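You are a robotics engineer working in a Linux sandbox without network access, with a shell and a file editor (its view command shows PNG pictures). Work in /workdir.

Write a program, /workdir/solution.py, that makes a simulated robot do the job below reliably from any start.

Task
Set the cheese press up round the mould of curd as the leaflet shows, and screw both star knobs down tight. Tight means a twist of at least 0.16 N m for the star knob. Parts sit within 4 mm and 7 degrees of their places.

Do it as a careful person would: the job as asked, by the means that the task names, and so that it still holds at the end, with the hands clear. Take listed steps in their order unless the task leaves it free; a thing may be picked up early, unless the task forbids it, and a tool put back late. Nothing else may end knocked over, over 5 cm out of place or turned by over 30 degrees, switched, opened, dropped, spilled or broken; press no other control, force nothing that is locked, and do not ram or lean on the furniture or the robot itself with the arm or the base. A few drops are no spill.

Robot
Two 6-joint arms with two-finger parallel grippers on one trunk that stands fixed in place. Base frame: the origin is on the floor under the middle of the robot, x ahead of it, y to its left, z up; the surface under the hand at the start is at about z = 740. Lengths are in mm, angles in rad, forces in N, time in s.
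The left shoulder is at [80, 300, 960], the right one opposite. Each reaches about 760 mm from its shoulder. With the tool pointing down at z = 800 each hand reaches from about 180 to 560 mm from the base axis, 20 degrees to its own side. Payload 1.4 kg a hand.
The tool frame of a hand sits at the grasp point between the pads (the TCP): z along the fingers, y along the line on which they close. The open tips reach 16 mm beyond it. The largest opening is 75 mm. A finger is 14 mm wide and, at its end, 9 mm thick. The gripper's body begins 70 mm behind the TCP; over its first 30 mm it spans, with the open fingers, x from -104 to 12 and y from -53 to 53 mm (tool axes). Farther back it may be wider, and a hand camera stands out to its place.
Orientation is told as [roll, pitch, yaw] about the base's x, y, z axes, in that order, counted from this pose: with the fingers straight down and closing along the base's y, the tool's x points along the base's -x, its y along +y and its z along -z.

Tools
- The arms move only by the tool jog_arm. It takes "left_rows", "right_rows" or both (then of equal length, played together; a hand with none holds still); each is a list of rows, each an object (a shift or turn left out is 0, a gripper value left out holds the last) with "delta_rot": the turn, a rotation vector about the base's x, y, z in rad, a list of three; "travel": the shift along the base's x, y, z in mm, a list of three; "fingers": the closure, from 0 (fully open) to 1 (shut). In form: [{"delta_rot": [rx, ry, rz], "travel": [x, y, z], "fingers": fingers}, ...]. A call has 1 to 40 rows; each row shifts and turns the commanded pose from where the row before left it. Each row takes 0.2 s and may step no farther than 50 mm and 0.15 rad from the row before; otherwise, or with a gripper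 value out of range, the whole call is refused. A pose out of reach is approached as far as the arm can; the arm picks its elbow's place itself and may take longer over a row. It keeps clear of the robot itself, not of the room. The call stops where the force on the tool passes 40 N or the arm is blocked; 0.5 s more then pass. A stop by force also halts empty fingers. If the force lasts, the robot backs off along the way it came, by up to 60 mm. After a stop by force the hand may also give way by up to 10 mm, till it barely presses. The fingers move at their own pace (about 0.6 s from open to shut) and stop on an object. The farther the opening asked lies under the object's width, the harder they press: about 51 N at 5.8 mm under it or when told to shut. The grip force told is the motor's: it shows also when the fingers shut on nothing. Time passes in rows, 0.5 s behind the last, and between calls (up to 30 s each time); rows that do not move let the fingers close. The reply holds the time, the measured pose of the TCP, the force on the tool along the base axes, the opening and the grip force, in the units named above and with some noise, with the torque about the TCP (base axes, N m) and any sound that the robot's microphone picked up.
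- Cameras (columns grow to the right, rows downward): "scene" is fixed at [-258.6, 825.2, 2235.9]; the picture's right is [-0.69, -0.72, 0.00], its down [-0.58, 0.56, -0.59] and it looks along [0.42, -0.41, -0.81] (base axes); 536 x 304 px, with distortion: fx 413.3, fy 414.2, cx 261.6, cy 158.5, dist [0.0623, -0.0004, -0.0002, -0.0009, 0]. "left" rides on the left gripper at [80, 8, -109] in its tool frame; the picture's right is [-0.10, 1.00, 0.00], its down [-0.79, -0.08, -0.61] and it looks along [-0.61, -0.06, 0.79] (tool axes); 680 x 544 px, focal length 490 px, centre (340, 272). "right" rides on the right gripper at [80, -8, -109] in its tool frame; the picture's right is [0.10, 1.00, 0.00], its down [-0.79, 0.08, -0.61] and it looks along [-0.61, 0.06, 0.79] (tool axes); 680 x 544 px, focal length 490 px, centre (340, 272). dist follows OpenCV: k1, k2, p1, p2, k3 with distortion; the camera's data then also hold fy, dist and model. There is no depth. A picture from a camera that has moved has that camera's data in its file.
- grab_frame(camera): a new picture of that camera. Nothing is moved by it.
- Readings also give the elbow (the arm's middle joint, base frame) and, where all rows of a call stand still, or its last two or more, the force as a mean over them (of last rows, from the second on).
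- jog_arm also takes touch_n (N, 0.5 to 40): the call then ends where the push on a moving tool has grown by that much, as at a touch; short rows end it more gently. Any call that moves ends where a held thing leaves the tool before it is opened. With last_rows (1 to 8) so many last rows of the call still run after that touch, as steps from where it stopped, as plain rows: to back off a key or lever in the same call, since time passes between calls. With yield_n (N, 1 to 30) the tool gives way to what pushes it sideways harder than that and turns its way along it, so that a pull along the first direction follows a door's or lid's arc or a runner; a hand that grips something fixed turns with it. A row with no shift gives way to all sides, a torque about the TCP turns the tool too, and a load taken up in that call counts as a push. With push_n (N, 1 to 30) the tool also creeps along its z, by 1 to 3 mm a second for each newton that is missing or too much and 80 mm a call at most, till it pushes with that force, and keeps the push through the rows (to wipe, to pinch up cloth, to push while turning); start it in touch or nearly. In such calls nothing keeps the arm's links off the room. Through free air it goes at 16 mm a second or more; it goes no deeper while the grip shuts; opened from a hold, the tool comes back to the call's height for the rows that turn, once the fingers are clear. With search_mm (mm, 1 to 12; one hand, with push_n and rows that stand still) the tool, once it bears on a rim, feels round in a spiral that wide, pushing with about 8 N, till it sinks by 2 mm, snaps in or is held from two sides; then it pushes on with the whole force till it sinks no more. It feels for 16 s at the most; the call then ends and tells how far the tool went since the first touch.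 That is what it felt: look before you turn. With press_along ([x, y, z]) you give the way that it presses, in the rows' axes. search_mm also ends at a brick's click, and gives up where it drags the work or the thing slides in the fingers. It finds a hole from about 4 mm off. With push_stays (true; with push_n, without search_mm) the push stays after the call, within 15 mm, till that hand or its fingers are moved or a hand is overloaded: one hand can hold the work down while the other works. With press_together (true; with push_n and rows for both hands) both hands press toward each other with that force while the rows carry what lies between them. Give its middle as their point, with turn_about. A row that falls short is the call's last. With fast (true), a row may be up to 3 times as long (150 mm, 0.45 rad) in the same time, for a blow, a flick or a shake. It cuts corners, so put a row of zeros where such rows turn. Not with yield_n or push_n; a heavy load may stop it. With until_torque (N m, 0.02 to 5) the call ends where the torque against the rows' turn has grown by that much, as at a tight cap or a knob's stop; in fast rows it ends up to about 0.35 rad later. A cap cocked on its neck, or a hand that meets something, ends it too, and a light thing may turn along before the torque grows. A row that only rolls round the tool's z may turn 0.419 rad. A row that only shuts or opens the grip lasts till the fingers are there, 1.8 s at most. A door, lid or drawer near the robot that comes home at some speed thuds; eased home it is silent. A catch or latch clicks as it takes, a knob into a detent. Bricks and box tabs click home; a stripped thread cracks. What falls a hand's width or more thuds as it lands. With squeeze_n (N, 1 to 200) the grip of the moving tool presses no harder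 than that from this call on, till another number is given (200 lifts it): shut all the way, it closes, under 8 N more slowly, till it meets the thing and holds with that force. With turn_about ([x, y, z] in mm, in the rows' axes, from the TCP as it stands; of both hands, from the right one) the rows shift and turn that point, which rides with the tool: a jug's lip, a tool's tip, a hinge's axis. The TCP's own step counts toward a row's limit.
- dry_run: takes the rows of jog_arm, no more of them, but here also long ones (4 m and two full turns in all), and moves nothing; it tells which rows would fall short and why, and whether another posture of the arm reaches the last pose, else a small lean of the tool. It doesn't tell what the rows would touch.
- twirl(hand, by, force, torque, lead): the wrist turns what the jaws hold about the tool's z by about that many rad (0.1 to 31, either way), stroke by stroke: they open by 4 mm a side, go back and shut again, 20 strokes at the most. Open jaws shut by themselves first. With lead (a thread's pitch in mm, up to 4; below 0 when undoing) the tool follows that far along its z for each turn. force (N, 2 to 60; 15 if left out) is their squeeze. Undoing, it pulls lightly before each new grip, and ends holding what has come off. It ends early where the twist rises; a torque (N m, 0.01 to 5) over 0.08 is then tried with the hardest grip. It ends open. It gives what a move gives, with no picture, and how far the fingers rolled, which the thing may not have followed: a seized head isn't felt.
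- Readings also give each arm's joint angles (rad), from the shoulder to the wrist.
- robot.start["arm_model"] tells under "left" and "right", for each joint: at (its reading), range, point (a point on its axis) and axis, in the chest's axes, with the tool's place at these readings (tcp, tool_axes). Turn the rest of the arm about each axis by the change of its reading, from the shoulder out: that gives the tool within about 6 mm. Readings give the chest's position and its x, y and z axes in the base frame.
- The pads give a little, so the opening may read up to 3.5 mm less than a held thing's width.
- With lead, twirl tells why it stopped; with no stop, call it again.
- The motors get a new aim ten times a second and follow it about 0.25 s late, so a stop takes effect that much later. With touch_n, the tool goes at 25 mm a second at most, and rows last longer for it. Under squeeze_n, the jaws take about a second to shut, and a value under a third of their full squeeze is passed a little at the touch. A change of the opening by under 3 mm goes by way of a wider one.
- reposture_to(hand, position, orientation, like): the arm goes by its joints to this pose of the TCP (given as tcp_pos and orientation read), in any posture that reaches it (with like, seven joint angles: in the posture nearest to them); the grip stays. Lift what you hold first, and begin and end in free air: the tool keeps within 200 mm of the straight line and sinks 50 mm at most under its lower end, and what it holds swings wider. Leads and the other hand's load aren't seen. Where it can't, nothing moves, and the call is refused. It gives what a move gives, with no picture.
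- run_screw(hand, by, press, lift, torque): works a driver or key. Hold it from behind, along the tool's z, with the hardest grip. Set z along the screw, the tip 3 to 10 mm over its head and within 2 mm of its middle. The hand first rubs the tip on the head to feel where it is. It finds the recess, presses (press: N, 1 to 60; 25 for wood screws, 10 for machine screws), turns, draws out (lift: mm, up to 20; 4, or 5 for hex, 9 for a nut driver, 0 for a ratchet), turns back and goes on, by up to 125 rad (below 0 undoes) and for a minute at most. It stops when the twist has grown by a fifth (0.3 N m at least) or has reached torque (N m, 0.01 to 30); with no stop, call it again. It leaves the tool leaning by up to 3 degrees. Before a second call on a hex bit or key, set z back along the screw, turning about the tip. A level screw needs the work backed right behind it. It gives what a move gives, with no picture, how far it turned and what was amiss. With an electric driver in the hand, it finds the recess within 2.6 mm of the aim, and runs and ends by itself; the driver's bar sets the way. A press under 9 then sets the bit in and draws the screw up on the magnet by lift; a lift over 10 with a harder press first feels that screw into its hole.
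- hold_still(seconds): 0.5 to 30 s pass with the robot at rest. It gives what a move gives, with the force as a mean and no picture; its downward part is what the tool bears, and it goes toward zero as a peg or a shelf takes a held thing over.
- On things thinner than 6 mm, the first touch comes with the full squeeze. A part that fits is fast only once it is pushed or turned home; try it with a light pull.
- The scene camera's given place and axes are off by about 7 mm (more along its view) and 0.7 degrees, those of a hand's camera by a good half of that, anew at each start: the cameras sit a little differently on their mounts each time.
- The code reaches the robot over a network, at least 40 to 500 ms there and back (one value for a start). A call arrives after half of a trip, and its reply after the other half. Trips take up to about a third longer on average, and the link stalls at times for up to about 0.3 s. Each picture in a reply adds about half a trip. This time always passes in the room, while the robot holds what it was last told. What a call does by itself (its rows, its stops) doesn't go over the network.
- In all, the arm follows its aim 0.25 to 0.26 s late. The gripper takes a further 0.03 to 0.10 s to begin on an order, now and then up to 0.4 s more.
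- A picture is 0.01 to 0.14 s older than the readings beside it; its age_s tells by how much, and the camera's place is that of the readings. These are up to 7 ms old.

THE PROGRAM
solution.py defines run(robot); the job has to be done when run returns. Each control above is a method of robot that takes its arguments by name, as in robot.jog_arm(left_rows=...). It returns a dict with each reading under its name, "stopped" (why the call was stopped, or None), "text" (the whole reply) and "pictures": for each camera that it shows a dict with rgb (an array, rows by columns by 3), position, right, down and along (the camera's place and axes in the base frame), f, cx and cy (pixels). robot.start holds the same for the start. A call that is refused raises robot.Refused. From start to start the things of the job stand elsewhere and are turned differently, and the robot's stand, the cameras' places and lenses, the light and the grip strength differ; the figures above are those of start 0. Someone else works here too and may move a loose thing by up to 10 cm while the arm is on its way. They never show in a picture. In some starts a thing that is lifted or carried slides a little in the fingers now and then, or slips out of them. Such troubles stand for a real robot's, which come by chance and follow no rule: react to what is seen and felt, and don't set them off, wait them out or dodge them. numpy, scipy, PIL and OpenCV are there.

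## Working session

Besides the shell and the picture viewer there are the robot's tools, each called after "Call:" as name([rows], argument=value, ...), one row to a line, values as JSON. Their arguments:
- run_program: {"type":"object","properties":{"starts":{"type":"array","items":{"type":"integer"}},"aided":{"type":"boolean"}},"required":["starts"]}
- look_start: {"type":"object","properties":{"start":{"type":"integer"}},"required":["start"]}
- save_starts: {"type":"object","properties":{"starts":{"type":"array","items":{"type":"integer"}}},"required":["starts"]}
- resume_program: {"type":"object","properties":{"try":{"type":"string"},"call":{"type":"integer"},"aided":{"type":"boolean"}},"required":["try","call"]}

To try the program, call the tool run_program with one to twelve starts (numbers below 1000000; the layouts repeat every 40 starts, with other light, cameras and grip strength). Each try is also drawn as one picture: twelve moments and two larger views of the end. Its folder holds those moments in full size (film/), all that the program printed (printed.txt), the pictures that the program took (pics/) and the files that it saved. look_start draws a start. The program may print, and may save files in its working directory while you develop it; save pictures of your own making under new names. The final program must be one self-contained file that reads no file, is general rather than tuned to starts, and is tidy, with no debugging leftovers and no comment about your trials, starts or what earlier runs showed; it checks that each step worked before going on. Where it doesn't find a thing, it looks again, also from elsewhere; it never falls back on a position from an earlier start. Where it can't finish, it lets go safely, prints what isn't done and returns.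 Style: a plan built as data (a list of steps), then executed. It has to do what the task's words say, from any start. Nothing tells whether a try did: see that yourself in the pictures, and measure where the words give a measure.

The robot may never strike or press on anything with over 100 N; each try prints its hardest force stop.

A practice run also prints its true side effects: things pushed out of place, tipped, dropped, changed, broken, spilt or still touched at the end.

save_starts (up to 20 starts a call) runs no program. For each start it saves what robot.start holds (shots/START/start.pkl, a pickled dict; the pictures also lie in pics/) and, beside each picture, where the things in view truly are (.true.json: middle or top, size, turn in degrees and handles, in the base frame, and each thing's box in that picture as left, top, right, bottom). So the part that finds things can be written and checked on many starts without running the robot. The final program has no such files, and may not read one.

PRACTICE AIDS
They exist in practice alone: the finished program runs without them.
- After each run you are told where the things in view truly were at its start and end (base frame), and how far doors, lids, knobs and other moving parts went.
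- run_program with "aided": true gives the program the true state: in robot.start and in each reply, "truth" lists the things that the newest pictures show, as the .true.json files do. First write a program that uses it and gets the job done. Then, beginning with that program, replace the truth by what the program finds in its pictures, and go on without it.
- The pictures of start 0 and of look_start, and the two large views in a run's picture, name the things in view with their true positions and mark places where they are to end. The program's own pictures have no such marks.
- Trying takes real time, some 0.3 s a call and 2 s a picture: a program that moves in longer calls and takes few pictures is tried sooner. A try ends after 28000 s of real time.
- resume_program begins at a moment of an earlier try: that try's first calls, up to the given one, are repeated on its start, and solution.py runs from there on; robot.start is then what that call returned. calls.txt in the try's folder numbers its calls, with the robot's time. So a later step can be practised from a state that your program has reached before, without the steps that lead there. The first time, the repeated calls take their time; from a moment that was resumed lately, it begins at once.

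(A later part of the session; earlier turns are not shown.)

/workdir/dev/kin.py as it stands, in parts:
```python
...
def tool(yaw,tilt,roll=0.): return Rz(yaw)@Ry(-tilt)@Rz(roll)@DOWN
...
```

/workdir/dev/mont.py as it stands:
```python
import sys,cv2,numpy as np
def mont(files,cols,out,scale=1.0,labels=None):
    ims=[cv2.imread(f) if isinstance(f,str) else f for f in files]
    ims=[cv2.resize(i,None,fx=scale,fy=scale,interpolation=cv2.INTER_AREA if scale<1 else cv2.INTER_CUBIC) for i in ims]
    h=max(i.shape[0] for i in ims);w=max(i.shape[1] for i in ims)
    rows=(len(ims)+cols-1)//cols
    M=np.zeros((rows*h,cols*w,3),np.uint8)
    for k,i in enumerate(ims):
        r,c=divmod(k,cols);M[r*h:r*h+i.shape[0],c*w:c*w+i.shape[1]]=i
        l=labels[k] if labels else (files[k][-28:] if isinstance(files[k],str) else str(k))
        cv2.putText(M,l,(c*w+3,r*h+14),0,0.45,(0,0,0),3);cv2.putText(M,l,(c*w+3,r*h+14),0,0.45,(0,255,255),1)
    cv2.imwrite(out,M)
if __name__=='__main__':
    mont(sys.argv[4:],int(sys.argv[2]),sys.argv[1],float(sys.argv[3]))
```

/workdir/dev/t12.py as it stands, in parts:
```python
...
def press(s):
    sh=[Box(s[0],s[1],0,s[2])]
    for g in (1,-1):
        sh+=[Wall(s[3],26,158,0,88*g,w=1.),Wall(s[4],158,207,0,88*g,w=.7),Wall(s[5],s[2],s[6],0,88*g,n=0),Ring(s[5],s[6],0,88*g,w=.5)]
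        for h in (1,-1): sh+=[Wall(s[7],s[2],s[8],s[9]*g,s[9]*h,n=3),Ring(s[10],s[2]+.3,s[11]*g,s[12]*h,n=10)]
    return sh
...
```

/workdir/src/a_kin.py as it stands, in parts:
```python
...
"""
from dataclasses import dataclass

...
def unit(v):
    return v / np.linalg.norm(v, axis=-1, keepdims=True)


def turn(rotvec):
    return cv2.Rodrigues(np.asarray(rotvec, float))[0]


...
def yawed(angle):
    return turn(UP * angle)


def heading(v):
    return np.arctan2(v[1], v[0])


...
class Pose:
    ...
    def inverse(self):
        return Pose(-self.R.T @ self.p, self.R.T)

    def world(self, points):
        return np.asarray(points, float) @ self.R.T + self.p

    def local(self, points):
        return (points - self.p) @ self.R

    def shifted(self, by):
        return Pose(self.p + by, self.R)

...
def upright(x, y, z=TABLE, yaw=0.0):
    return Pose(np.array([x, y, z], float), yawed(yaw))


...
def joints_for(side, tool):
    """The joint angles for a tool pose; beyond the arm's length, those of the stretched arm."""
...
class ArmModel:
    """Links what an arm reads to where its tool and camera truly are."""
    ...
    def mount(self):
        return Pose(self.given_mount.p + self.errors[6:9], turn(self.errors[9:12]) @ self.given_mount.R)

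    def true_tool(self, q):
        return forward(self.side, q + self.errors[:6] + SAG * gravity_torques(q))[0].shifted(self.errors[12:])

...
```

View /workdir/dev/m1.png

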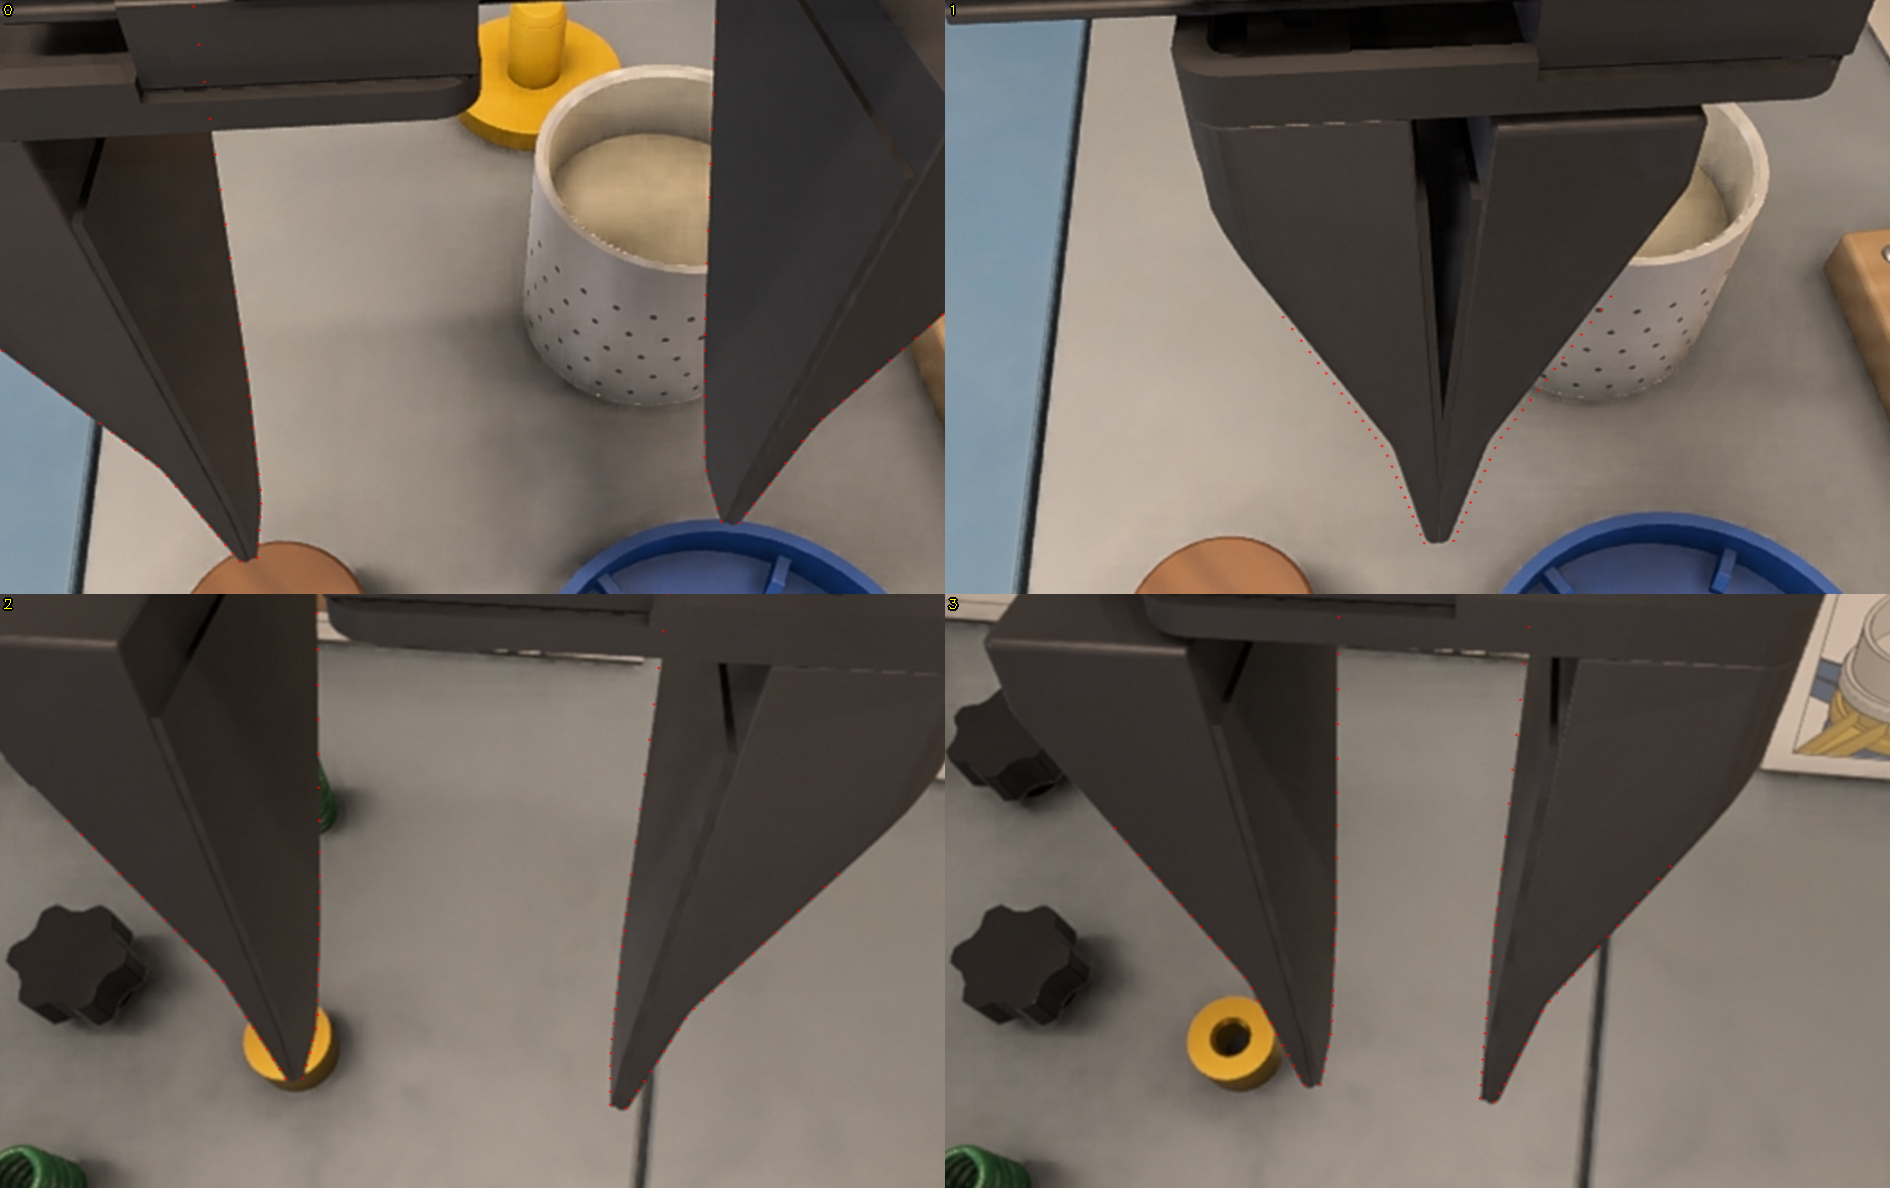

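```bash
cd /workdir; cat > src/b_shapes.py <<'E'


# ---------------------------------------------------------------- solids and their visible edges

def signed_distance(*excess):
    """The distance to a solid, from how far points lie beyond each of its bounds."""
    excess = np.array(excess)
    return np.minimum(excess.max(0), 0) + np.linalg.norm(np.maximum(excess, 0), axis=0)


def span_between(start, way, low, high):
    """Where rays enter and leave a layer, as fractions of their way."""
    way = np.where(np.abs(way) < 1e-6, 1e-6, way)
    a, b = (low + 0.2 - start) / way, (high - 0.2 - start) / way
    return np.minimum(a, b), np.maximum(a, b)


def span_in_circle(start, way, radius):
    a, b = (way ** 2).sum(1) + 1e-9, way @ start
    half = np.sqrt(np.maximum(b * b - a * (start @ start - radius ** 2), 0))
    return (-b - half) / a, (-b + half) / a


@dataclass
class Drum:
    """An upright cylinder, or with a bore a tube."""
    radius: float
    low: float
    high: float
    bore: float = 0.0
    at: tuple = (0.0, 0.0)

    def distance(self, points):
        r, z = np.linalg.norm(points[..., :2] - self.at, axis=-1), points[..., 2]
        across = np.maximum(r - self.radius, self.bore - r) if self.bore else r - self.radius
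        return signed_distance(across, np.maximum(self.low - z, z - self.high))

    def hides(self, eye, points):
        way, start = points - eye, eye[:2] - self.at
        a, b = span_between(eye[2], way[:, 2], self.low, self.high)
        c, d = span_in_circle(start, way[:, :2], self.radius - 0.2)
        enter, leave = np.maximum(np.maximum(a, c), 0), np.minimum(np.minimum(b, d), 1)
        if not self.bore:
            return enter < leave
        c, d = span_in_circle(start, way[:, :2], self.bore + 0.2)
        return (enter < leave) & ((enter < c) | (leave > d))


class Box:
    def __init__(self, low, high, axes=np.eye(3)):
        self.low, self.high, self.axes = np.array(low, float), np.array(high, float), axes

    def distance(self, points):
        points = points @ self.axes
        return signed_distance(*np.moveaxis(np.maximum(self.low - points, points - self.high), -1, 0))

    def hides(self, eye, points):
        a, b = span_between(eye @ self.axes, (points - eye) @ self.axes, self.low, self.high)
        return np.maximum(a.max(1), 0) < np.minimum(b.min(1), 1)

    def edges(self, spacing=6.0):
        corners = np.array(list(product(*zip(self.low, self.high)))) @ self.axes.T
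        return np.vstack([path(corners[[i, i | bit]], spacing) for i in range(8) for bit in (1, 2, 4) if not i & bit])


def path(corners, spacing=3.0, weight=1.0):
    """Edge samples along a polyline: rows of point, direction and weight."""
    corners, rows = np.array(corners, float), []
    for a, b in zip(corners, corners[1:]):
        n = int(np.ceil(np.linalg.norm(b - a) / spacing))
        rows += [np.r_[a + (b - a) * (k + 0.5) / n, unit(b - a), weight] for k in range(n)]
    return np.array(rows)


def ring(radius, z, at=(0, 0), weight=1.0):
    n = int(np.clip(3 * radius, 12, 72))
    a = np.arange(n) * 2 * np.pi / n
    return np.c_[at[0] + radius * np.cos(a), at[1] + radius * np.sin(a), np.full(n, z),
                 -np.sin(a), np.cos(a), np.zeros(n), np.full(n, weight)]


def flanks(drum, eye):
    """Edge samples along the two sides of a drum's silhouette."""
    toward = eye[:2] - drum.at
    half = np.arccos(min(drum.radius / np.linalg.norm(toward), 1))
    n = int(np.clip((drum.high - drum.low) / 2.5, 3, 36))
    z = np.tile(drum.low + (drum.high - drum.low) * (np.arange(n) + 0.5) / n, 2)
    a = np.repeat(heading(toward) + np.array([-half, half]), n)
    return np.c_[drum.at + drum.radius * np.c_[np.cos(a), np.sin(a)], z, np.tile([0, 0, 1, 1], (2 * n, 1))]


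class Shape:
    def __init__(self, solids, marks, rounds=()):
        self.solids, self.marks, self.rounds = solids, np.vstack([np.zeros((0, 7)), *marks]), rounds

    def edges(self, eye):
        return np.vstack([self.marks] + [flanks(drum, eye) for drum in self.rounds])


@dataclass
class Body:
    shape: Shape
    pose: Pose

    def distance(self, points):
        points = self.pose.local(points)
        return np.min([solid.distance(points) for solid in self.shape.solids], axis=0)

    def hides(self, eye, points):
        eye, points = self.pose.local(eye), self.pose.local(points)
        return np.any([np.zeros(len(points))] + [solid.hides(eye, points) for solid in self.shape.solids], axis=0)
E
sed -i 's/^from dataclasses import dataclass$/from dataclasses import dataclass\nfrom itertools import product/' src/a_kin.py
cat > src/d_vision.py <<'E'


# ---------------------------------------------------------------- pictures

EDGE_CONTRAST = 2.0
OPPONENT_COLOURS = np.array([[33, 34, 33], [110, -110, 0], [55, 55, -110]], np.float32)


def sample(image, pixels):
    pixels = np.asarray(pixels, np.float32)
    if pixels.ndim == 2:
        return sample(image, pixels[:, None])[:, 0]
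    return cv2.remap(image, pixels[..., 0], pixels[..., 1], cv2.INTER_LINEAR)


def table_grey(rgb):
    """The colour of the bare table in a picture that shows much of it."""
    colours = rgb[::4, ::4].reshape(-1, 3) + 4.0
    colours = colours[(colours.mean(1) > 70) & (colours.mean(1) < 235)]
    tints, tint = np.log(colours[:, [0, 2]] / colours[:, [1]]), np.array([0.03, -0.04])
    for spread in (0.15, 0.1, 0.06):
        near = np.linalg.norm(tints - tint, axis=1) < spread
        tint = np.median(tints[near], axis=0)
    return np.median(colours[near, 1]) * np.exp([tint[0], 0, tint[1]])


def in_colour(hsv, colour):
    low, high = np.array(colour).T
    return ((hsv >= low) & (hsv <= high)).all(-1)


class View:
    """A hand camera's picture, with the readings that place it."""

    def __init__(self, picture, model, joints, opening, grey):
        self.model, self.joints, self.opening = model, joints, opening
        self.focal, self.centre = picture["f"], np.array([picture["cx"], picture["cy"]]) - 0.5
        balanced = (picture["rgb"] / grey).astype(np.float32)
        self.hsv = cv2.cvtColor(cv2.blur(balanced, (3, 3)), cv2.COLOR_RGB2HSV)
        self.tones = cv2.transform(np.sqrt(cv2.GaussianBlur(balanced, (0, 0), 0.7) + 0.05), OPPONENT_COLOURS)
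        self.place()

    def place(self, margin=4):
        """Takes the camera's pose from the arm's model and masks the gripper."""
        self.tool = self.model.true_tool(self.joints)
        self.camera = self.tool @ self.model.mount()
        covered = np.zeros(self.hsv.shape[:2], np.uint8)
        for piece in gripper_pieces(self.model.side, self.opening):
            hull = cv2.convexHull(self.project(self.tool.world(piece)).round().astype(np.int32))
            cv2.fillConvexPoly(covered, hull, 1)
        covered[-30:] = 1
        self.free = 1 - cv2.dilate(covered, np.ones((2 * margin + 1,) * 2, np.uint8)).astype(np.float32)

    def project(self, points, camera=None):
        ahead = (camera or self.camera).local(points)
        return self.focal * ahead[..., :2] / np.maximum(ahead[..., 2:], 1) + self.centre

    def on_level(self, pixels, z):
        """Where the rays of these pixels meet the height z."""
        flat = (np.asarray(pixels, float) - self.centre) / self.focal
        rays = np.concatenate([flat, np.ones_like(flat[..., :1])], axis=-1) @ self.camera.R.T
        return self.camera.p + rays * (z - self.camera.p[2]) / np.minimum(rays[..., 2:], -1e-3)

    def shows(self, points, others=()):
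        seen = sample(self.free, self.project(points)) > 0.99
        for body in others:
            seen &= ~body.hides(self.camera.p, points)
        return seen

    def outline(self, body, others=()):
        """The body's edge samples in sight: points, pixels, normals in the picture, weights."""
        edges = body.shape.edges(body.pose.local(self.camera.p))
        edges = edges[self.shows(body.pose.world(edges[:, :3]), [body, *others])]
        points = body.pose.world(edges[:, :3])
        pixels = self.project(points)
        along = self.project(points + 0.1 * edges[:, 3:6] @ body.pose.R.T) - pixels
        return points, pixels, unit(along[:, ::-1] * [-1, 1] + 1e-12), edges[:, 6]

    def nearest_edges(self, pixels, normals, blur):
        """How far along each normal the likeliest edge lies, and how clear it is (0 to 1)."""
        reach = np.ceil(2.5 * blur) + 1
        offsets = np.arange(-reach, reach + 0.1, 0.5)
        lines = pixels[:, None] + offsets[:, None] * normals[:, None]
        beside = (normals[:, ::-1] * [1, -1])[:, None]
        tones = sum(sample(self.tones, lines + k * beside) for k in (-1.5, 0, 1.5)) / 3
        step = np.linalg.norm(tones[:, 2:] - tones[:, :-2], axis=2)
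        before, middle, after = step[:, :-2], step[:, 1:-1], step[:, 2:]
        peaks = (middle >= before) & (middle > after) & (sample(self.free, lines)[:, 2:-2] > 0.99)
        clear = peaks * middle ** 2 / (middle ** 2 + EDGE_CONTRAST ** 2)
        fine = offsets[2:-2] + 0.25 * np.clip((before - after) / np.minimum(before - 2 * middle + after, -1e-6), -1, 1)
        best = np.arange(len(pixels)), (clear * np.exp(-0.5 * (offsets[2:-2] / (1.5 * blur)) ** 2)).argmax(1)
        return fine[best], clear[best]

    def best_shift(self, body, reach, others=()):
        """The shift across the view, of up to reach pixels, that lays most of the body's outline on edges."""
        points, pixels, normals, weights = self.outline(body, others)
        if len(points) < 6:
            return np.zeros(3)
        slopes = [cv2.GaussianBlur(cv2.Sobel(self.tones, -1, k, 1 - k, scale=1 / 8), (0, 0), 1) for k in (1, 0)]
        shifts = np.array(list(product(np.arange(-reach, reach + 1, 2.0), repeat=2)))
        tried = pixels[:, None] + shifts
        step = sum(sample(slope, tried) * normals[:, k, None, None] for k, slope in enumerate(slopes))
        step, counted = (step ** 2).sum(2), sample(self.free, tried) * weights[:, None]
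        score = (counted * step / (step + EDGE_CONTRAST ** 2)).sum(0) / (counted.sum(0) + 0.15 * weights.sum())
        depth = self.camera.local(points)[:, 2].mean()
        return self.camera.R[:, :2] @ shifts[score.argmax()] * depth / self.focal


@dataclass
class Match:
    pose: Pose
    score: float  # the share of the outline in sight that lies on edges
    samples: int  # how much of the outline is in sight


def fit(view, body, spread, others=(), frame=None, blurs=(5, 3.5, 2.5, 1.5, 1, 1), start=np.zeros(3)):
    """Lays a body's outline on a picture's edges.

    spread tells how far the body may be off: three shifts and three turns in frame (the base's axes at the
    body if left out).
    """
    frame = frame or Pose(body.pose.p, np.eye(3))
    prior, x = np.diag(np.maximum(spread, 1e-6) ** -2.0), np.r_[start @ frame.R, 0, 0, 0]

    def moved():
        return frame @ Pose(x[:3], turn(x[3:])) @ frame.inverse() @ body.pose

    for blur in blurs:
        points, pixels, normals, weights = view.outline(Body(body.shape, moved()), others)
        if len(points) < 6:
            return Match(body.pose, 0.0, 0)
        gaps, clear = view.nearest_edges(pixels, normals, blur)
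        slope = np.stack([((view.project(points + 0.01 * axis) - pixels) * normals).sum(1) * 100
                          for axis in frame.R.T], axis=1)
        slope, change = np.c_[slope, np.cross(frame.local(points) - x[:3], slope)], np.zeros(6)
        for tolerance in (1, 0.7, 0.5, 0.5):
            trust = weights * clear / (1 + ((gaps - slope @ change) / (tolerance * blur)) ** 2) ** 2 / (2 * blur) ** 2
            change = np.linalg.solve(slope.T @ (slope * trust[:, None]) + prior, slope.T @ (trust * gaps) - prior @ x)
        x = x + change
    agrees = np.abs(gaps - slope @ change) < 1.2
    return Match(moved(), float((weights * clear * agrees).sum() / weights.sum()), len(points))
E
cat > dev/u5.py <<'E'
import json,glob,numpy as np
np.set_printoptions(linewidth=200,suppress=True,precision=0)
for k in range(40):
    T={}
    for f in glob.glob(f'shots/{k}/**/*.true.json',recursive=True):
        d=json.load(open(f));d=d if isinstance(d,list) else d.get('things',d)
        for t in d: T[t['name']]=t
    if k==0: print(T['press leaflet'] if 'press leaflet' in T else T.keys())
    if 'press leaflet' not in T: continue
    c=np.array(T['press leaflet']['centre'])
    print(k,c[:2],T['press leaflet']['yaw'],' | '.join(f"{n[:9]} {np.array(t['centre'][:2])-c[:2]} {t['yaw']:.0f}" for n,t in T.items() if n.split()[-1] not in('mould','follower','block','bar','spring','collar','knob') and n not in('whey tray','press leaflet')))
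E
python dev/u5.py; ls runs/005_start6/pics | head -50; ls runs/006_start1/
```

```text
dict_keys(['whey tray', 'curd mould', 'press follower', 'pusher block', 'pressure bar', 'press spring', 'brass collar', 'star knob', 'cream spout', 'skim milk spout', 'tap plug', 'tap block', 'separator leaflet'])
1 [ 733. -126.] -93.0 cream spo [-306. -444.] 100 | linen tra [-345.  778.] -90 | skim milk [-470. -499.] 82 | tap plug [-240. -579.] 90
2 [644. -55.] -90.0 cream spo [-317. -415.] 100 | tap plug [-251. -550.] 90 | separator [ -47. -525.] -90
3 [644. -55.] -90.0 cream spo [-317. -415.] 100 | separator [ -47. -525.] -90 | skim milk [-481. -470.] 82
4 [ 644. -205.] -90.0 linen tra [-356.  807.] -90 | cream spo [-317. -415.] 100
5 [ 644. -151.] -90.0 cream spo [-317. -419.] 100 | linen tra [-356.  803.] -90 | separator [ -47. -529.] -90 | skim milk [-481. -474.] 82
6 [ 587. -107.] -91.0 separator [ -40. -523.] -90
7 [ 694. -255.] -90.0 linen tra [-356.  807.] -90 | cream spo [-317. -415.] 100
8 [ 695. -178.] -91.0 cream spo [-318. -392.] 100 | linen tra [-357.  830.] -90 | tap plug [-252. -527.] 90 | skim milk [-482. -447.] 82
9 [ 697. -277.] -90.0 linen tra [-359.  829.] -90 | cream spo [-320. -393.] 100
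10 [ 649. -217.] -90.0 linen tra [-361.  819.] -90 | cream spo [-322. -403.] 100
11 [ 644. -255.] -90.0 linen tra [-356.  807.] -90 | cream spo [-317. -415.] 100
12 [ 744. -105.] -90.0 cream spo [-317. -415.] 100 | skim milk [-481. -470.] 82 | tap plug [-251. -550.] 90 | linen tra [-356.  807.] -90
13 [ 740. -117.] -92.0 cream spo [-313. -403.] 100 | skim milk [-477. -458.] 82 | tap plug [-247. -538.] 90 | linen tra [-352.  819.] -90
14 [ 644. -205.] -90.0 linen tra [-356.  807.] -90
15 [ 694. -255.] -90.0 linen tra [-356.  807.] -90 | cream spo [-317. -415.] 100
16 [ 698. -181.] -91.0 cream spo [-321. -389.] 100 | linen tra [-360.  833.] -90 | tap plug [-255. -524.] 90 | skim milk [-485. -444.] 82
17 [ 642. -142.] -90.0 separator [ -45. -488.] -90 | linen tra [-354.  844.] -90
18 [ 743. -188.] -93.0 linen tra [-355.  790.] -90 | cream spo [-316. -432.] 100 | skim milk [-480. -487.] 82
19 [636. -85.] -90.0 cream spo [-309. -435.] 100 | separator [ -39. -545.] -90 | linen tra [-348.  787.] -90
20 [ 680. -105.] -94.0 cream spo [-303. -415.] 100 | tap plug [-237. -550.] 90 | skim milk [-467. -470.] 82
22 [ 686. -168.] -93.0 cream spo [-309. -402.] 100 | linen tra [-348.  820.] -90 | tap plug [-243. -537.] 90 | skim milk [-473. -457.] 82
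23 [ 595. -124.] -88.0 cream spo [-318. -396.] 100 | separator [ -48. -506.] -90 | skim milk [-482. -451.] 82
24 [ 635. -206.] -93.0 linen tra [-347.  808.] -90 | cream spo [-308. -414.] 100
25 [ 636. -103.] -92.0 cream spo [-309. -417.] 100 | tap plug [-243. -552.] 90 | separator [ -39. -527.] -90
26 [ 699. -136.] -89.0 cream spo [-322. -384.] 100 | skim milk [-486. -439.] 82 | separator [ -52. -494.] -90 | linen tra [-361.  838.] -90
27 [699. -54.] -90.0 cream spo [-322. -466.] 100 | tap plug [-256. -601.] 90 | skim milk [-486. -521.] 82
28 [ 644. -155.] -90.0 cream spo [-317. -415.] 100 | linen tra [-356.  807.] -90 | separator [ -47. -525.] -90 | skim milk [-481. -470.] 82
29 [688. -79.] -90.0 cream spo [-311. -441.] 100 | skim milk [-475. -496.] 82 | separator [ -41. -551.] -90
30 [ 692. -136.] -88.0 cream spo [-315. -434.] 100 | linen tra [-354.  788.] -90 | tap plug [-249. -569.] 90 | skim milk [-479. -489.] 82
31 [ 730. -160.] -94.0 cream spo [-303. -410.] 100 | linen tra [-342.  812.] -90 | skim milk [-467. -465.] 82 | tap plug [-237. -545.] 90
32 [ 690. -147.] -91.0 linen tra [-352.  749.] -90 | cream spo [-313. -473.] 100
33 [ 594. -105.] -90.0 cream spo [-317. -415.] 100 | separator [ -47. -525.] -90 | tap plug [-251. -550.] 90
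35 [ 646. -148.] -90.0 cream spo [-319. -422.] 100 | linen tra [-358.  800.] -90 | separator [ -49. -532.] -90 | skim milk [-483. -477.] 82
36 [639. -81.] -92.0 cream spo [-312. -439.] 100 | tap plug [-246. -574.] 90 | separator [ -42. -549.] -90 | linen tra [-351.  783.] -90
37 [ 693. -258.] -88.0 linen tra [-355.  810.] -90
38 [ 734. -133.] -91.0 cream spo [-307. -437.] 100 | linen tra [-346.  785.] -90 | skim milk [-471. -492.] 82 | tap plug [-241. -572.] 90
39 [ 685. -135.] -93.0 cream spo [-308. -435.] 100 | linen tra [-347.  787.] -90 | tap plug [-242. -570.] 90 | skim milk [-472. -490.] 82
000_left.json
000_left.png
000_right.json
000_right.png
000_scene.json
000_scene.png
003_right.json
003_right.png
006_right.json
006_right.png
008_right.json
008_right.png
010_right.json
010_right.png
012_right.json
012_right.png
015_right.json
015_right.png
017_right.json
017_right.png
020_right.json
020_right.png
023_right.json
023_right.png
025_right.json
025_right.png
028_right.json
028_right.png
031_left.json
031_left.png
034_left.json
034_left.png
036_left.json
036_left.png
039_left.json
039_left.png
calls.txt
film
film.png
log.pkl
pics
printed.txt
solution.py
```

View /workdir/runs/007_start23/film.png

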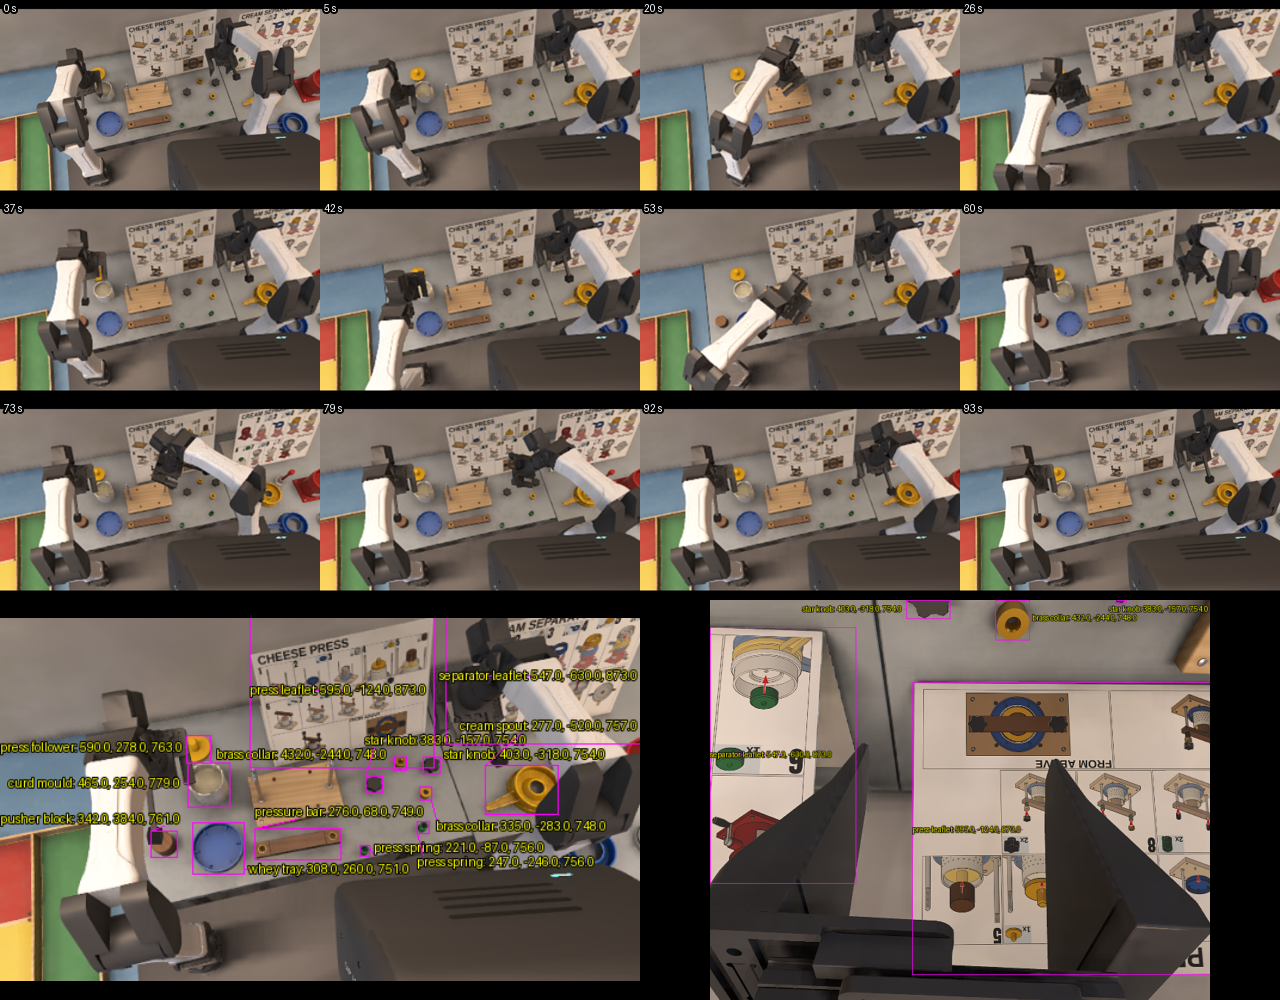

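```bash
cd /workdir; cat > src/e_calib.py <<'E'


# ---------------------------------------------------------------- calibration on the press

@dataclass
class Sighting:
    """Pixels at which a view shows known points of the press, or of the fingers."""
    view: View
    points: np.ndarray
    pixels: np.ndarray
    of_press: bool


def sighting(view, body, frame, of_press):
    points, pixels = view.outline(body)[:2]
    some = np.linspace(0, len(points) - 1, 24).astype(int)
    return Sighting(view, frame.local(points[some]), pixels[some], of_press)


def sight_fingers(view):
    """Finds the open fingers in a picture; None if they are not plain to see."""
    view.free[:] = 1
    fingers = Body(finger_shape(view.opening), view.tool)
    matches = []
    for depth in (-8, -4, 0, 4, 8):
        nearer = view.camera.R[:, 2] * depth
        start = nearer + view.best_shift(Body(fingers.shape, view.tool.shifted(nearer)), 44)
        matches.append(fit(view, fingers, [8, 8, 8, 0.004, 0.004, 0.004], start=start))
    best = max(matches, key=lambda match: match.score)
    return sighting(view, Body(fingers.shape, best.pose), best.pose, False) if best.score > 0.7 else None


def find_board(view):
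    """The rough pose of the press, from the patch of pale wood that is most like its board."""
    wood = cv2.morphologyEx(in_colour(view.hsv, PALE_WOOD).astype(np.uint8), cv2.MORPH_OPEN, np.ones((5, 5)))
    grid = np.stack(np.meshgrid(np.arange(150, 850, 4.0), np.arange(-500, 500, 4.0), TABLE + BOARD[2]), -1)[:, :, 0]
    votes = sample((2 * wood.astype(np.float32) - 1) * view.free, view.project(grid))
    around = np.stack(np.meshgrid(*[np.arange(-136, 137, 4.0)] * 2, 0.0), -1)[:, :, 0]
    best, pose = 700, None
    for yaw in np.arange(-30, 31, 2) * DEG:
        board = (np.abs(around @ yawed(yaw)) < BOARD + 2).all(-1).astype(np.float32)
        total = cv2.filter2D(votes, -1, board, borderType=cv2.BORDER_CONSTANT)
        if total.max() > best:
            best, pose = total.max(), upright(*grid.reshape(-1, 3)[total.argmax(), :2], yaw=yaw)
    return pose


def snap_to_studs(view, pose):
    """Corrects a rough pose of the press by the pegs and screws that dot its board."""
    wood = cv2.morphologyEx(in_colour(view.hsv, PALE_WOOD).astype(np.uint8), cv2.MORPH_OPEN, np.ones((2, 2)))
    count, labels, stats, centres = cv2.connectedComponentsWithStats(1 - wood, connectivity=4)
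    dots = {True: [], False: []}
    for k in np.flatnonzero((stats[:, 4] > 15) & (stats[:, 4] < 900)):
        scale = view.focal / np.linalg.norm(view.on_level(centres[k], TABLE + BOARD[2]) - view.camera.p)
        if 12 < stats[k, 4] / scale ** 2 < 170 and stats[k, 2:4].max() < 20 * scale:
            saturation, value = np.median(view.hsv[labels == k], axis=0)[1:]
            dots[bool(value < 0.65 and saturation > 0.3)].append(centres[k])
    studs = [((*at, BOARD[2] + 5), True) for at in PEGS] + [((*at, BOARD[2]), False) for at in SCREWS]
    spread, x = np.array([15, 15, 12, 0.07, 0.07, 0.07]), np.zeros(6)

    def moved(x):
        return Pose(pose.p + x[:3], turn(x[3:]) @ pose.R)

    for gate in (24, 14, 6):
        pairs = []
        for stud, dark in studs:
            place = moved(x).world(stud)
            gaps = [np.linalg.norm(view.on_level(dot, place[2]) - place) for dot in dots[dark]]
            if min(gaps, default=gate) < gate:
                pairs.append((stud, dots[dark][np.argmin(gaps)]))
        if len(pairs) < 3:
            break
        points, pixels = map(np.array, zip(*pairs))
        x = least_squares(lambda x: np.r_[(view.project(moved(x).world(points)) - pixels).ravel(), x / spread],
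                          x, loss="soft_l1", x_scale=spread).x
    return moved(x)


def sight_press(view, rough):
    """Finds the press in a picture, near a rough pose; None if it is not plain to see."""
    best = max((fit(view, Body(PRESS, pose), [10, 10, 10, 0.07, 0.07, 0.07])
                for pose in (snap_to_studs(view, rough), rough)), key=lambda match: match.score)
    return sighting(view, Body(PRESS, best.pose), best.pose, True) if best.score > 0.74 and best.samples > 110 else None


def calibrate(models, sightings, press):
    """Sets the arms' errors so that all sightings agree; returns the press's pose and each sighting's miss."""
    size = len(ArmModel.SPREAD)

    def misses(x):
        for k, model in enumerate(models):
            model.errors = x[3 + k * size:3 + (k + 1) * size]
        result = []
        for seen in sightings:
            tool = seen.view.model.true_tool(seen.view.joints)
            frame = upright(x[0], x[1], yaw=x[2]) if seen.of_press else tool
            result.append(seen.view.project(frame.world(seen.points), tool @ seen.view.model.mount()) - seen.pixels)
        return np.array(result)

    spread = np.concatenate([[200, 200, 0.5]] + [ArmModel.SPREAD] * len(models))
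    start = np.concatenate([[*press.p[:2], heading(press.R[:, 0])]] + [model.errors for model in models])
    expected = np.r_[start[:3], np.zeros(size * len(models))]
    x = least_squares(lambda x: np.r_[misses(x).ravel() / 1.5, (x - expected) / spread], start,
                      x_scale=spread, loss="soft_l1", f_scale=2).x
    return upright(x[0], x[1], yaw=x[2]), np.sqrt((misses(x) ** 2).sum(2).mean(1))
E
cat > src/c_parts.py <<'E'


# ---------------------------------------------------------------- the gripper, the press and its parts

FINGER_BACK = np.array([[6, 2.1, 15.6], [4.6, 7.8, -10.3], [6.1, 18.6, -40.2]])
FINGER_FRONT = np.array([[6, 0, 15.6], [-6.4, 0, 15.5], [-24.1, 0.5, -3.7], [-48, 1.6, -34.7]])


def both_fingers(points, opening):
    return [(np.asarray(points) + [0, opening / 2, 0]) * [1, sign, 1] for sign in (1, -1)]


def finger_shape(opening):
    return Shape([], [path(edge) for line in (FINGER_BACK, FINGER_FRONT) for edge in both_fingers(line, opening)])


def gripper_pieces(side, opening):
    """Convex pieces that together cover what a hand's camera sees of its gripper."""
    tip = [*FINGER_BACK[:2], *FINGER_FRONT[:3]]
    root = [FINGER_BACK[1], FINGER_FRONT[2], (4.6, 0, -10.3), (-56, 1.9, -45), (7, 24, -53), (7, 24, -75), (7, 0, -75)]
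    rack = np.array(list(product((8, -30), (opening / 2 - 37, opening / 2 + 24), (-60, -80))))
    return both_fingers(tip, opening) + both_fingers(root, opening) + [rack * [1, SIDES[side], 1]]


PALE_WOOD = ((28, 38), (0.26, 0.55), (0.45, 9))  # hue, saturation, brightness against the table's
BOARD = np.array([69.7, 112, 19.5])
RODS, ROD_TOP = [(0, 88), (0, -88)], 210.0
PEGS, SCREWS = list(product((47.4, -47.4), repeat=2)), list(product((56, -56), (98, -98)))


def press_shape():
    board = Box(BOARD * [-1, -1, 0], BOARD)
    rods = [Drum(4.9, BOARD[2], ROD_TOP, at=at) for at in RODS]
    flanges = [Drum(9, BOARD[2], 25, at=at) for at in RODS]
    pegs = [Drum(3.6, BOARD[2], 32, at=at) for at in PEGS]
    marks = [ring(9, 25, at, 0.5) for at in RODS] + [ring(4, BOARD[2], at, 0.5) for at in SCREWS]
    rounds = ([Drum(4.9, 26, 158, at=at) for at in RODS] + [Drum(4.6, 158, ROD_TOP - 3, at=at) for at in RODS]
              + [Drum(3.6, BOARD[2], 28, at=at) for at in PEGS])
    return Shape([board, *rods, *flanges, *pegs], [board.edges(), *marks], rounds)


PRESS = press_shape()
E
cat > dev/fin.py <<'E'
import sys,glob,pickle,time
sys.path.insert(0,'/workdir/dev')
from mont import mont
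for _f in sorted(glob.glob('/workdir/src/*.py')): exec(compile(open(_f).read(),_f,'exec'))
np.set_printoptions(linewidth=200,suppress=True,precision=2)
def reading(r,sd): return Pose(np.array(r[sd+'_tcp_pos']),Rotation.from_euler('xyz',r[sd+'_orientation']).as_matrix()@FINGERS_DOWN)
def mkview(e,M,grey):
    sd=e[1];v=View(e[3],M[sd],joints_for(sd,reading(e[5],sd)),e[5][sd+'_gripper_width'],grey[sd]);v.rgb=e[3]['rgb'];v.tag=e[2];return v
def draw(v,bodies,z=1,crop=False,gamma=.7,others=(),pad=25):
    img=(255*(v.rgb[:,:,::-1]/255.)**gamma*(0.7+0.3*v.free[...,None])).astype(np.uint8)
    U=[v.outline(b,[o for o in bodies if o is not b]+list(others))[1] for b in bodies];o=np.zeros(2)
    if crop and len(U[0]):
        lo,hi=U[0].min(0),U[0].max(0);r=int((hi-lo).max()/2+pad);o=((lo+hi)/2-r).round();z=crop/(2*r)
        img=cv2.warpAffine(img,np.array([[1,0,-o[0]],[0,1,-o[1]]]),(2*r,2*r))
    img=cv2.resize(img,None,fx=z,fy=z,interpolation=cv2.INTER_CUBIC)
    for k,uu in enumerate(U):
        for u in uu: cv2.circle(img,tuple((((u-o+.5)*z-.5)*16).round().astype(int).tolist()),14,[(0,0,255),(0,255,0),(255,0,255)][min(k,2)],-1,cv2.LINE_AA,4)
    return img[::-1,::-1].copy()
def calrun(path,verbose=False):
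    L=pickle.load(open(path,'rb'));P=[e for e in L if e[0]=='pic'];M={s:ArmModel(s) for s in SIDES};S=[];press=None
    grey={s:table_grey([e for e in P if e[1]==s][0][3]['rgb']) for s in SIDES}
    for sd in SIDES:
        for e in [e for e in P if e[1]==sd and e[2]=='finger'][:1]:
            S.append(sight_fingers(mkview(e,M,grey)));calibrate(list(M.values()),S,press or upright(0,0))
        for e in [e for e in P if e[1]==sd and e[2]=='cal']:
            v=mkview(e,M,grey);r=find_board(v);s=sight_press(v,r) if r else None
            if s: S.append(s);press,ms=calibrate(list(M.values()),S,press or r)
            if verbose: print(sd,r and r.p,s is not None,press and press.p)
    if verbose:
        print(ms,heading(press.R[:,0])/DEG)
        for m in M.values(): print(m.errors*np.r_[[1/DEG]*6,1,1,1,[1/DEG]*3,1,1,1])
    return L,P,M,grey,press,S
E
cat > dev/u6.py <<'E'
from fin import *
for st in (23,17):
    t=time.time();L,P,M,grey,press,S=calrun(f'runs/007_start{st}/log.pkl',True);print(time.time()-t)
    for s in S: s.view.place()
    mont([draw(s.view,[Body(PRESS,press)]) for s in S[1::2]],3,f'dev/m{st}.png',0.93)
    pickle.dump(({k:m.errors for k,m in M.items()},grey,press.p,press.R),open(f'dev/cal{st}.pkl','wb'))
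E
python dev/u6.py
```

```text
left [362. 112. 740.] True [432.48  47.32 740.  ]
left [430.  44. 740.] True [431.42  42.99 740.  ]
left [430.  44. 740.] True [432.01  42.46 740.  ]
left None False [432.01  42.46 740.  ]
left [430.  40. 740.] True [432.36  44.23 740.  ]
right [402.  44. 740.] True [423.51  36.87 740.  ]
right [422.  40. 740.] True [424.17  36.6  740.  ]
right [422.  32. 740.] True [421.19  33.43 740.  ]
right [422.  32. 740.] True [419.79  32.99 740.  ]
right [422.  32. 740.] True [419.9   33.11 740.  ]
[0.1  0.67 0.72 0.45 1.03 0.42 0.28 1.01 0.66 0.77 0.66] -2.264913253788719
[ 1.94 -0.25 -0.83 -6.05 -0.28 -1.35 -7.02  1.84 -1.05  0.02  0.02 -0.08 -2.97  1.78  0.36]
[-2.85 -0.04 -0.24  0.45 -1.59  2.61 -0.68  0.41 -2.12  0.13 -0.31  0.22  2.97 -1.78 -0.28]
12.04938292503357
left [458.  20. 740.] True [445.65  49.91 740.  ]
left [442.  48. 740.] True [445.44  46.15 740.  ]
left [446.  48. 740.] True [444.08  48.63 740.  ]
left [442.  48. 740.] True [443.62  48.97 740.  ]
left [442.  52. 740.] True [442.15  49.54 740.  ]
right [462.  48. 740.] True [442.43  48.77 740.  ]
right [438.  48. 740.] True [443.38  49.99 740.  ]
right [442.  48. 740.] True [442.37  48.66 740.  ]
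right [442.  44. 740.] True [441.73  48.13 740.  ]
right [442.  40. 740.] True [442.09  48.4  740.  ]
[0.43 0.34 0.62 0.79 0.67 1.01 0.25 0.65 0.98 0.66 0.69 0.73] 0.18867632314187308
[ 0.09 -0.23 -0.22  3.1   1.36 -1.54 -5.46 -2.26 -0.61 -0.48  0.1  -0.31  0.28 -0.52 -1.87]
[ 0.35 -0.44  0.45  1.27 -0.65 -4.21 -1.45 -2.19  1.95  0.26  0.12  0.15 -0.28  0.52 -0.88]
13.46299695968628
```

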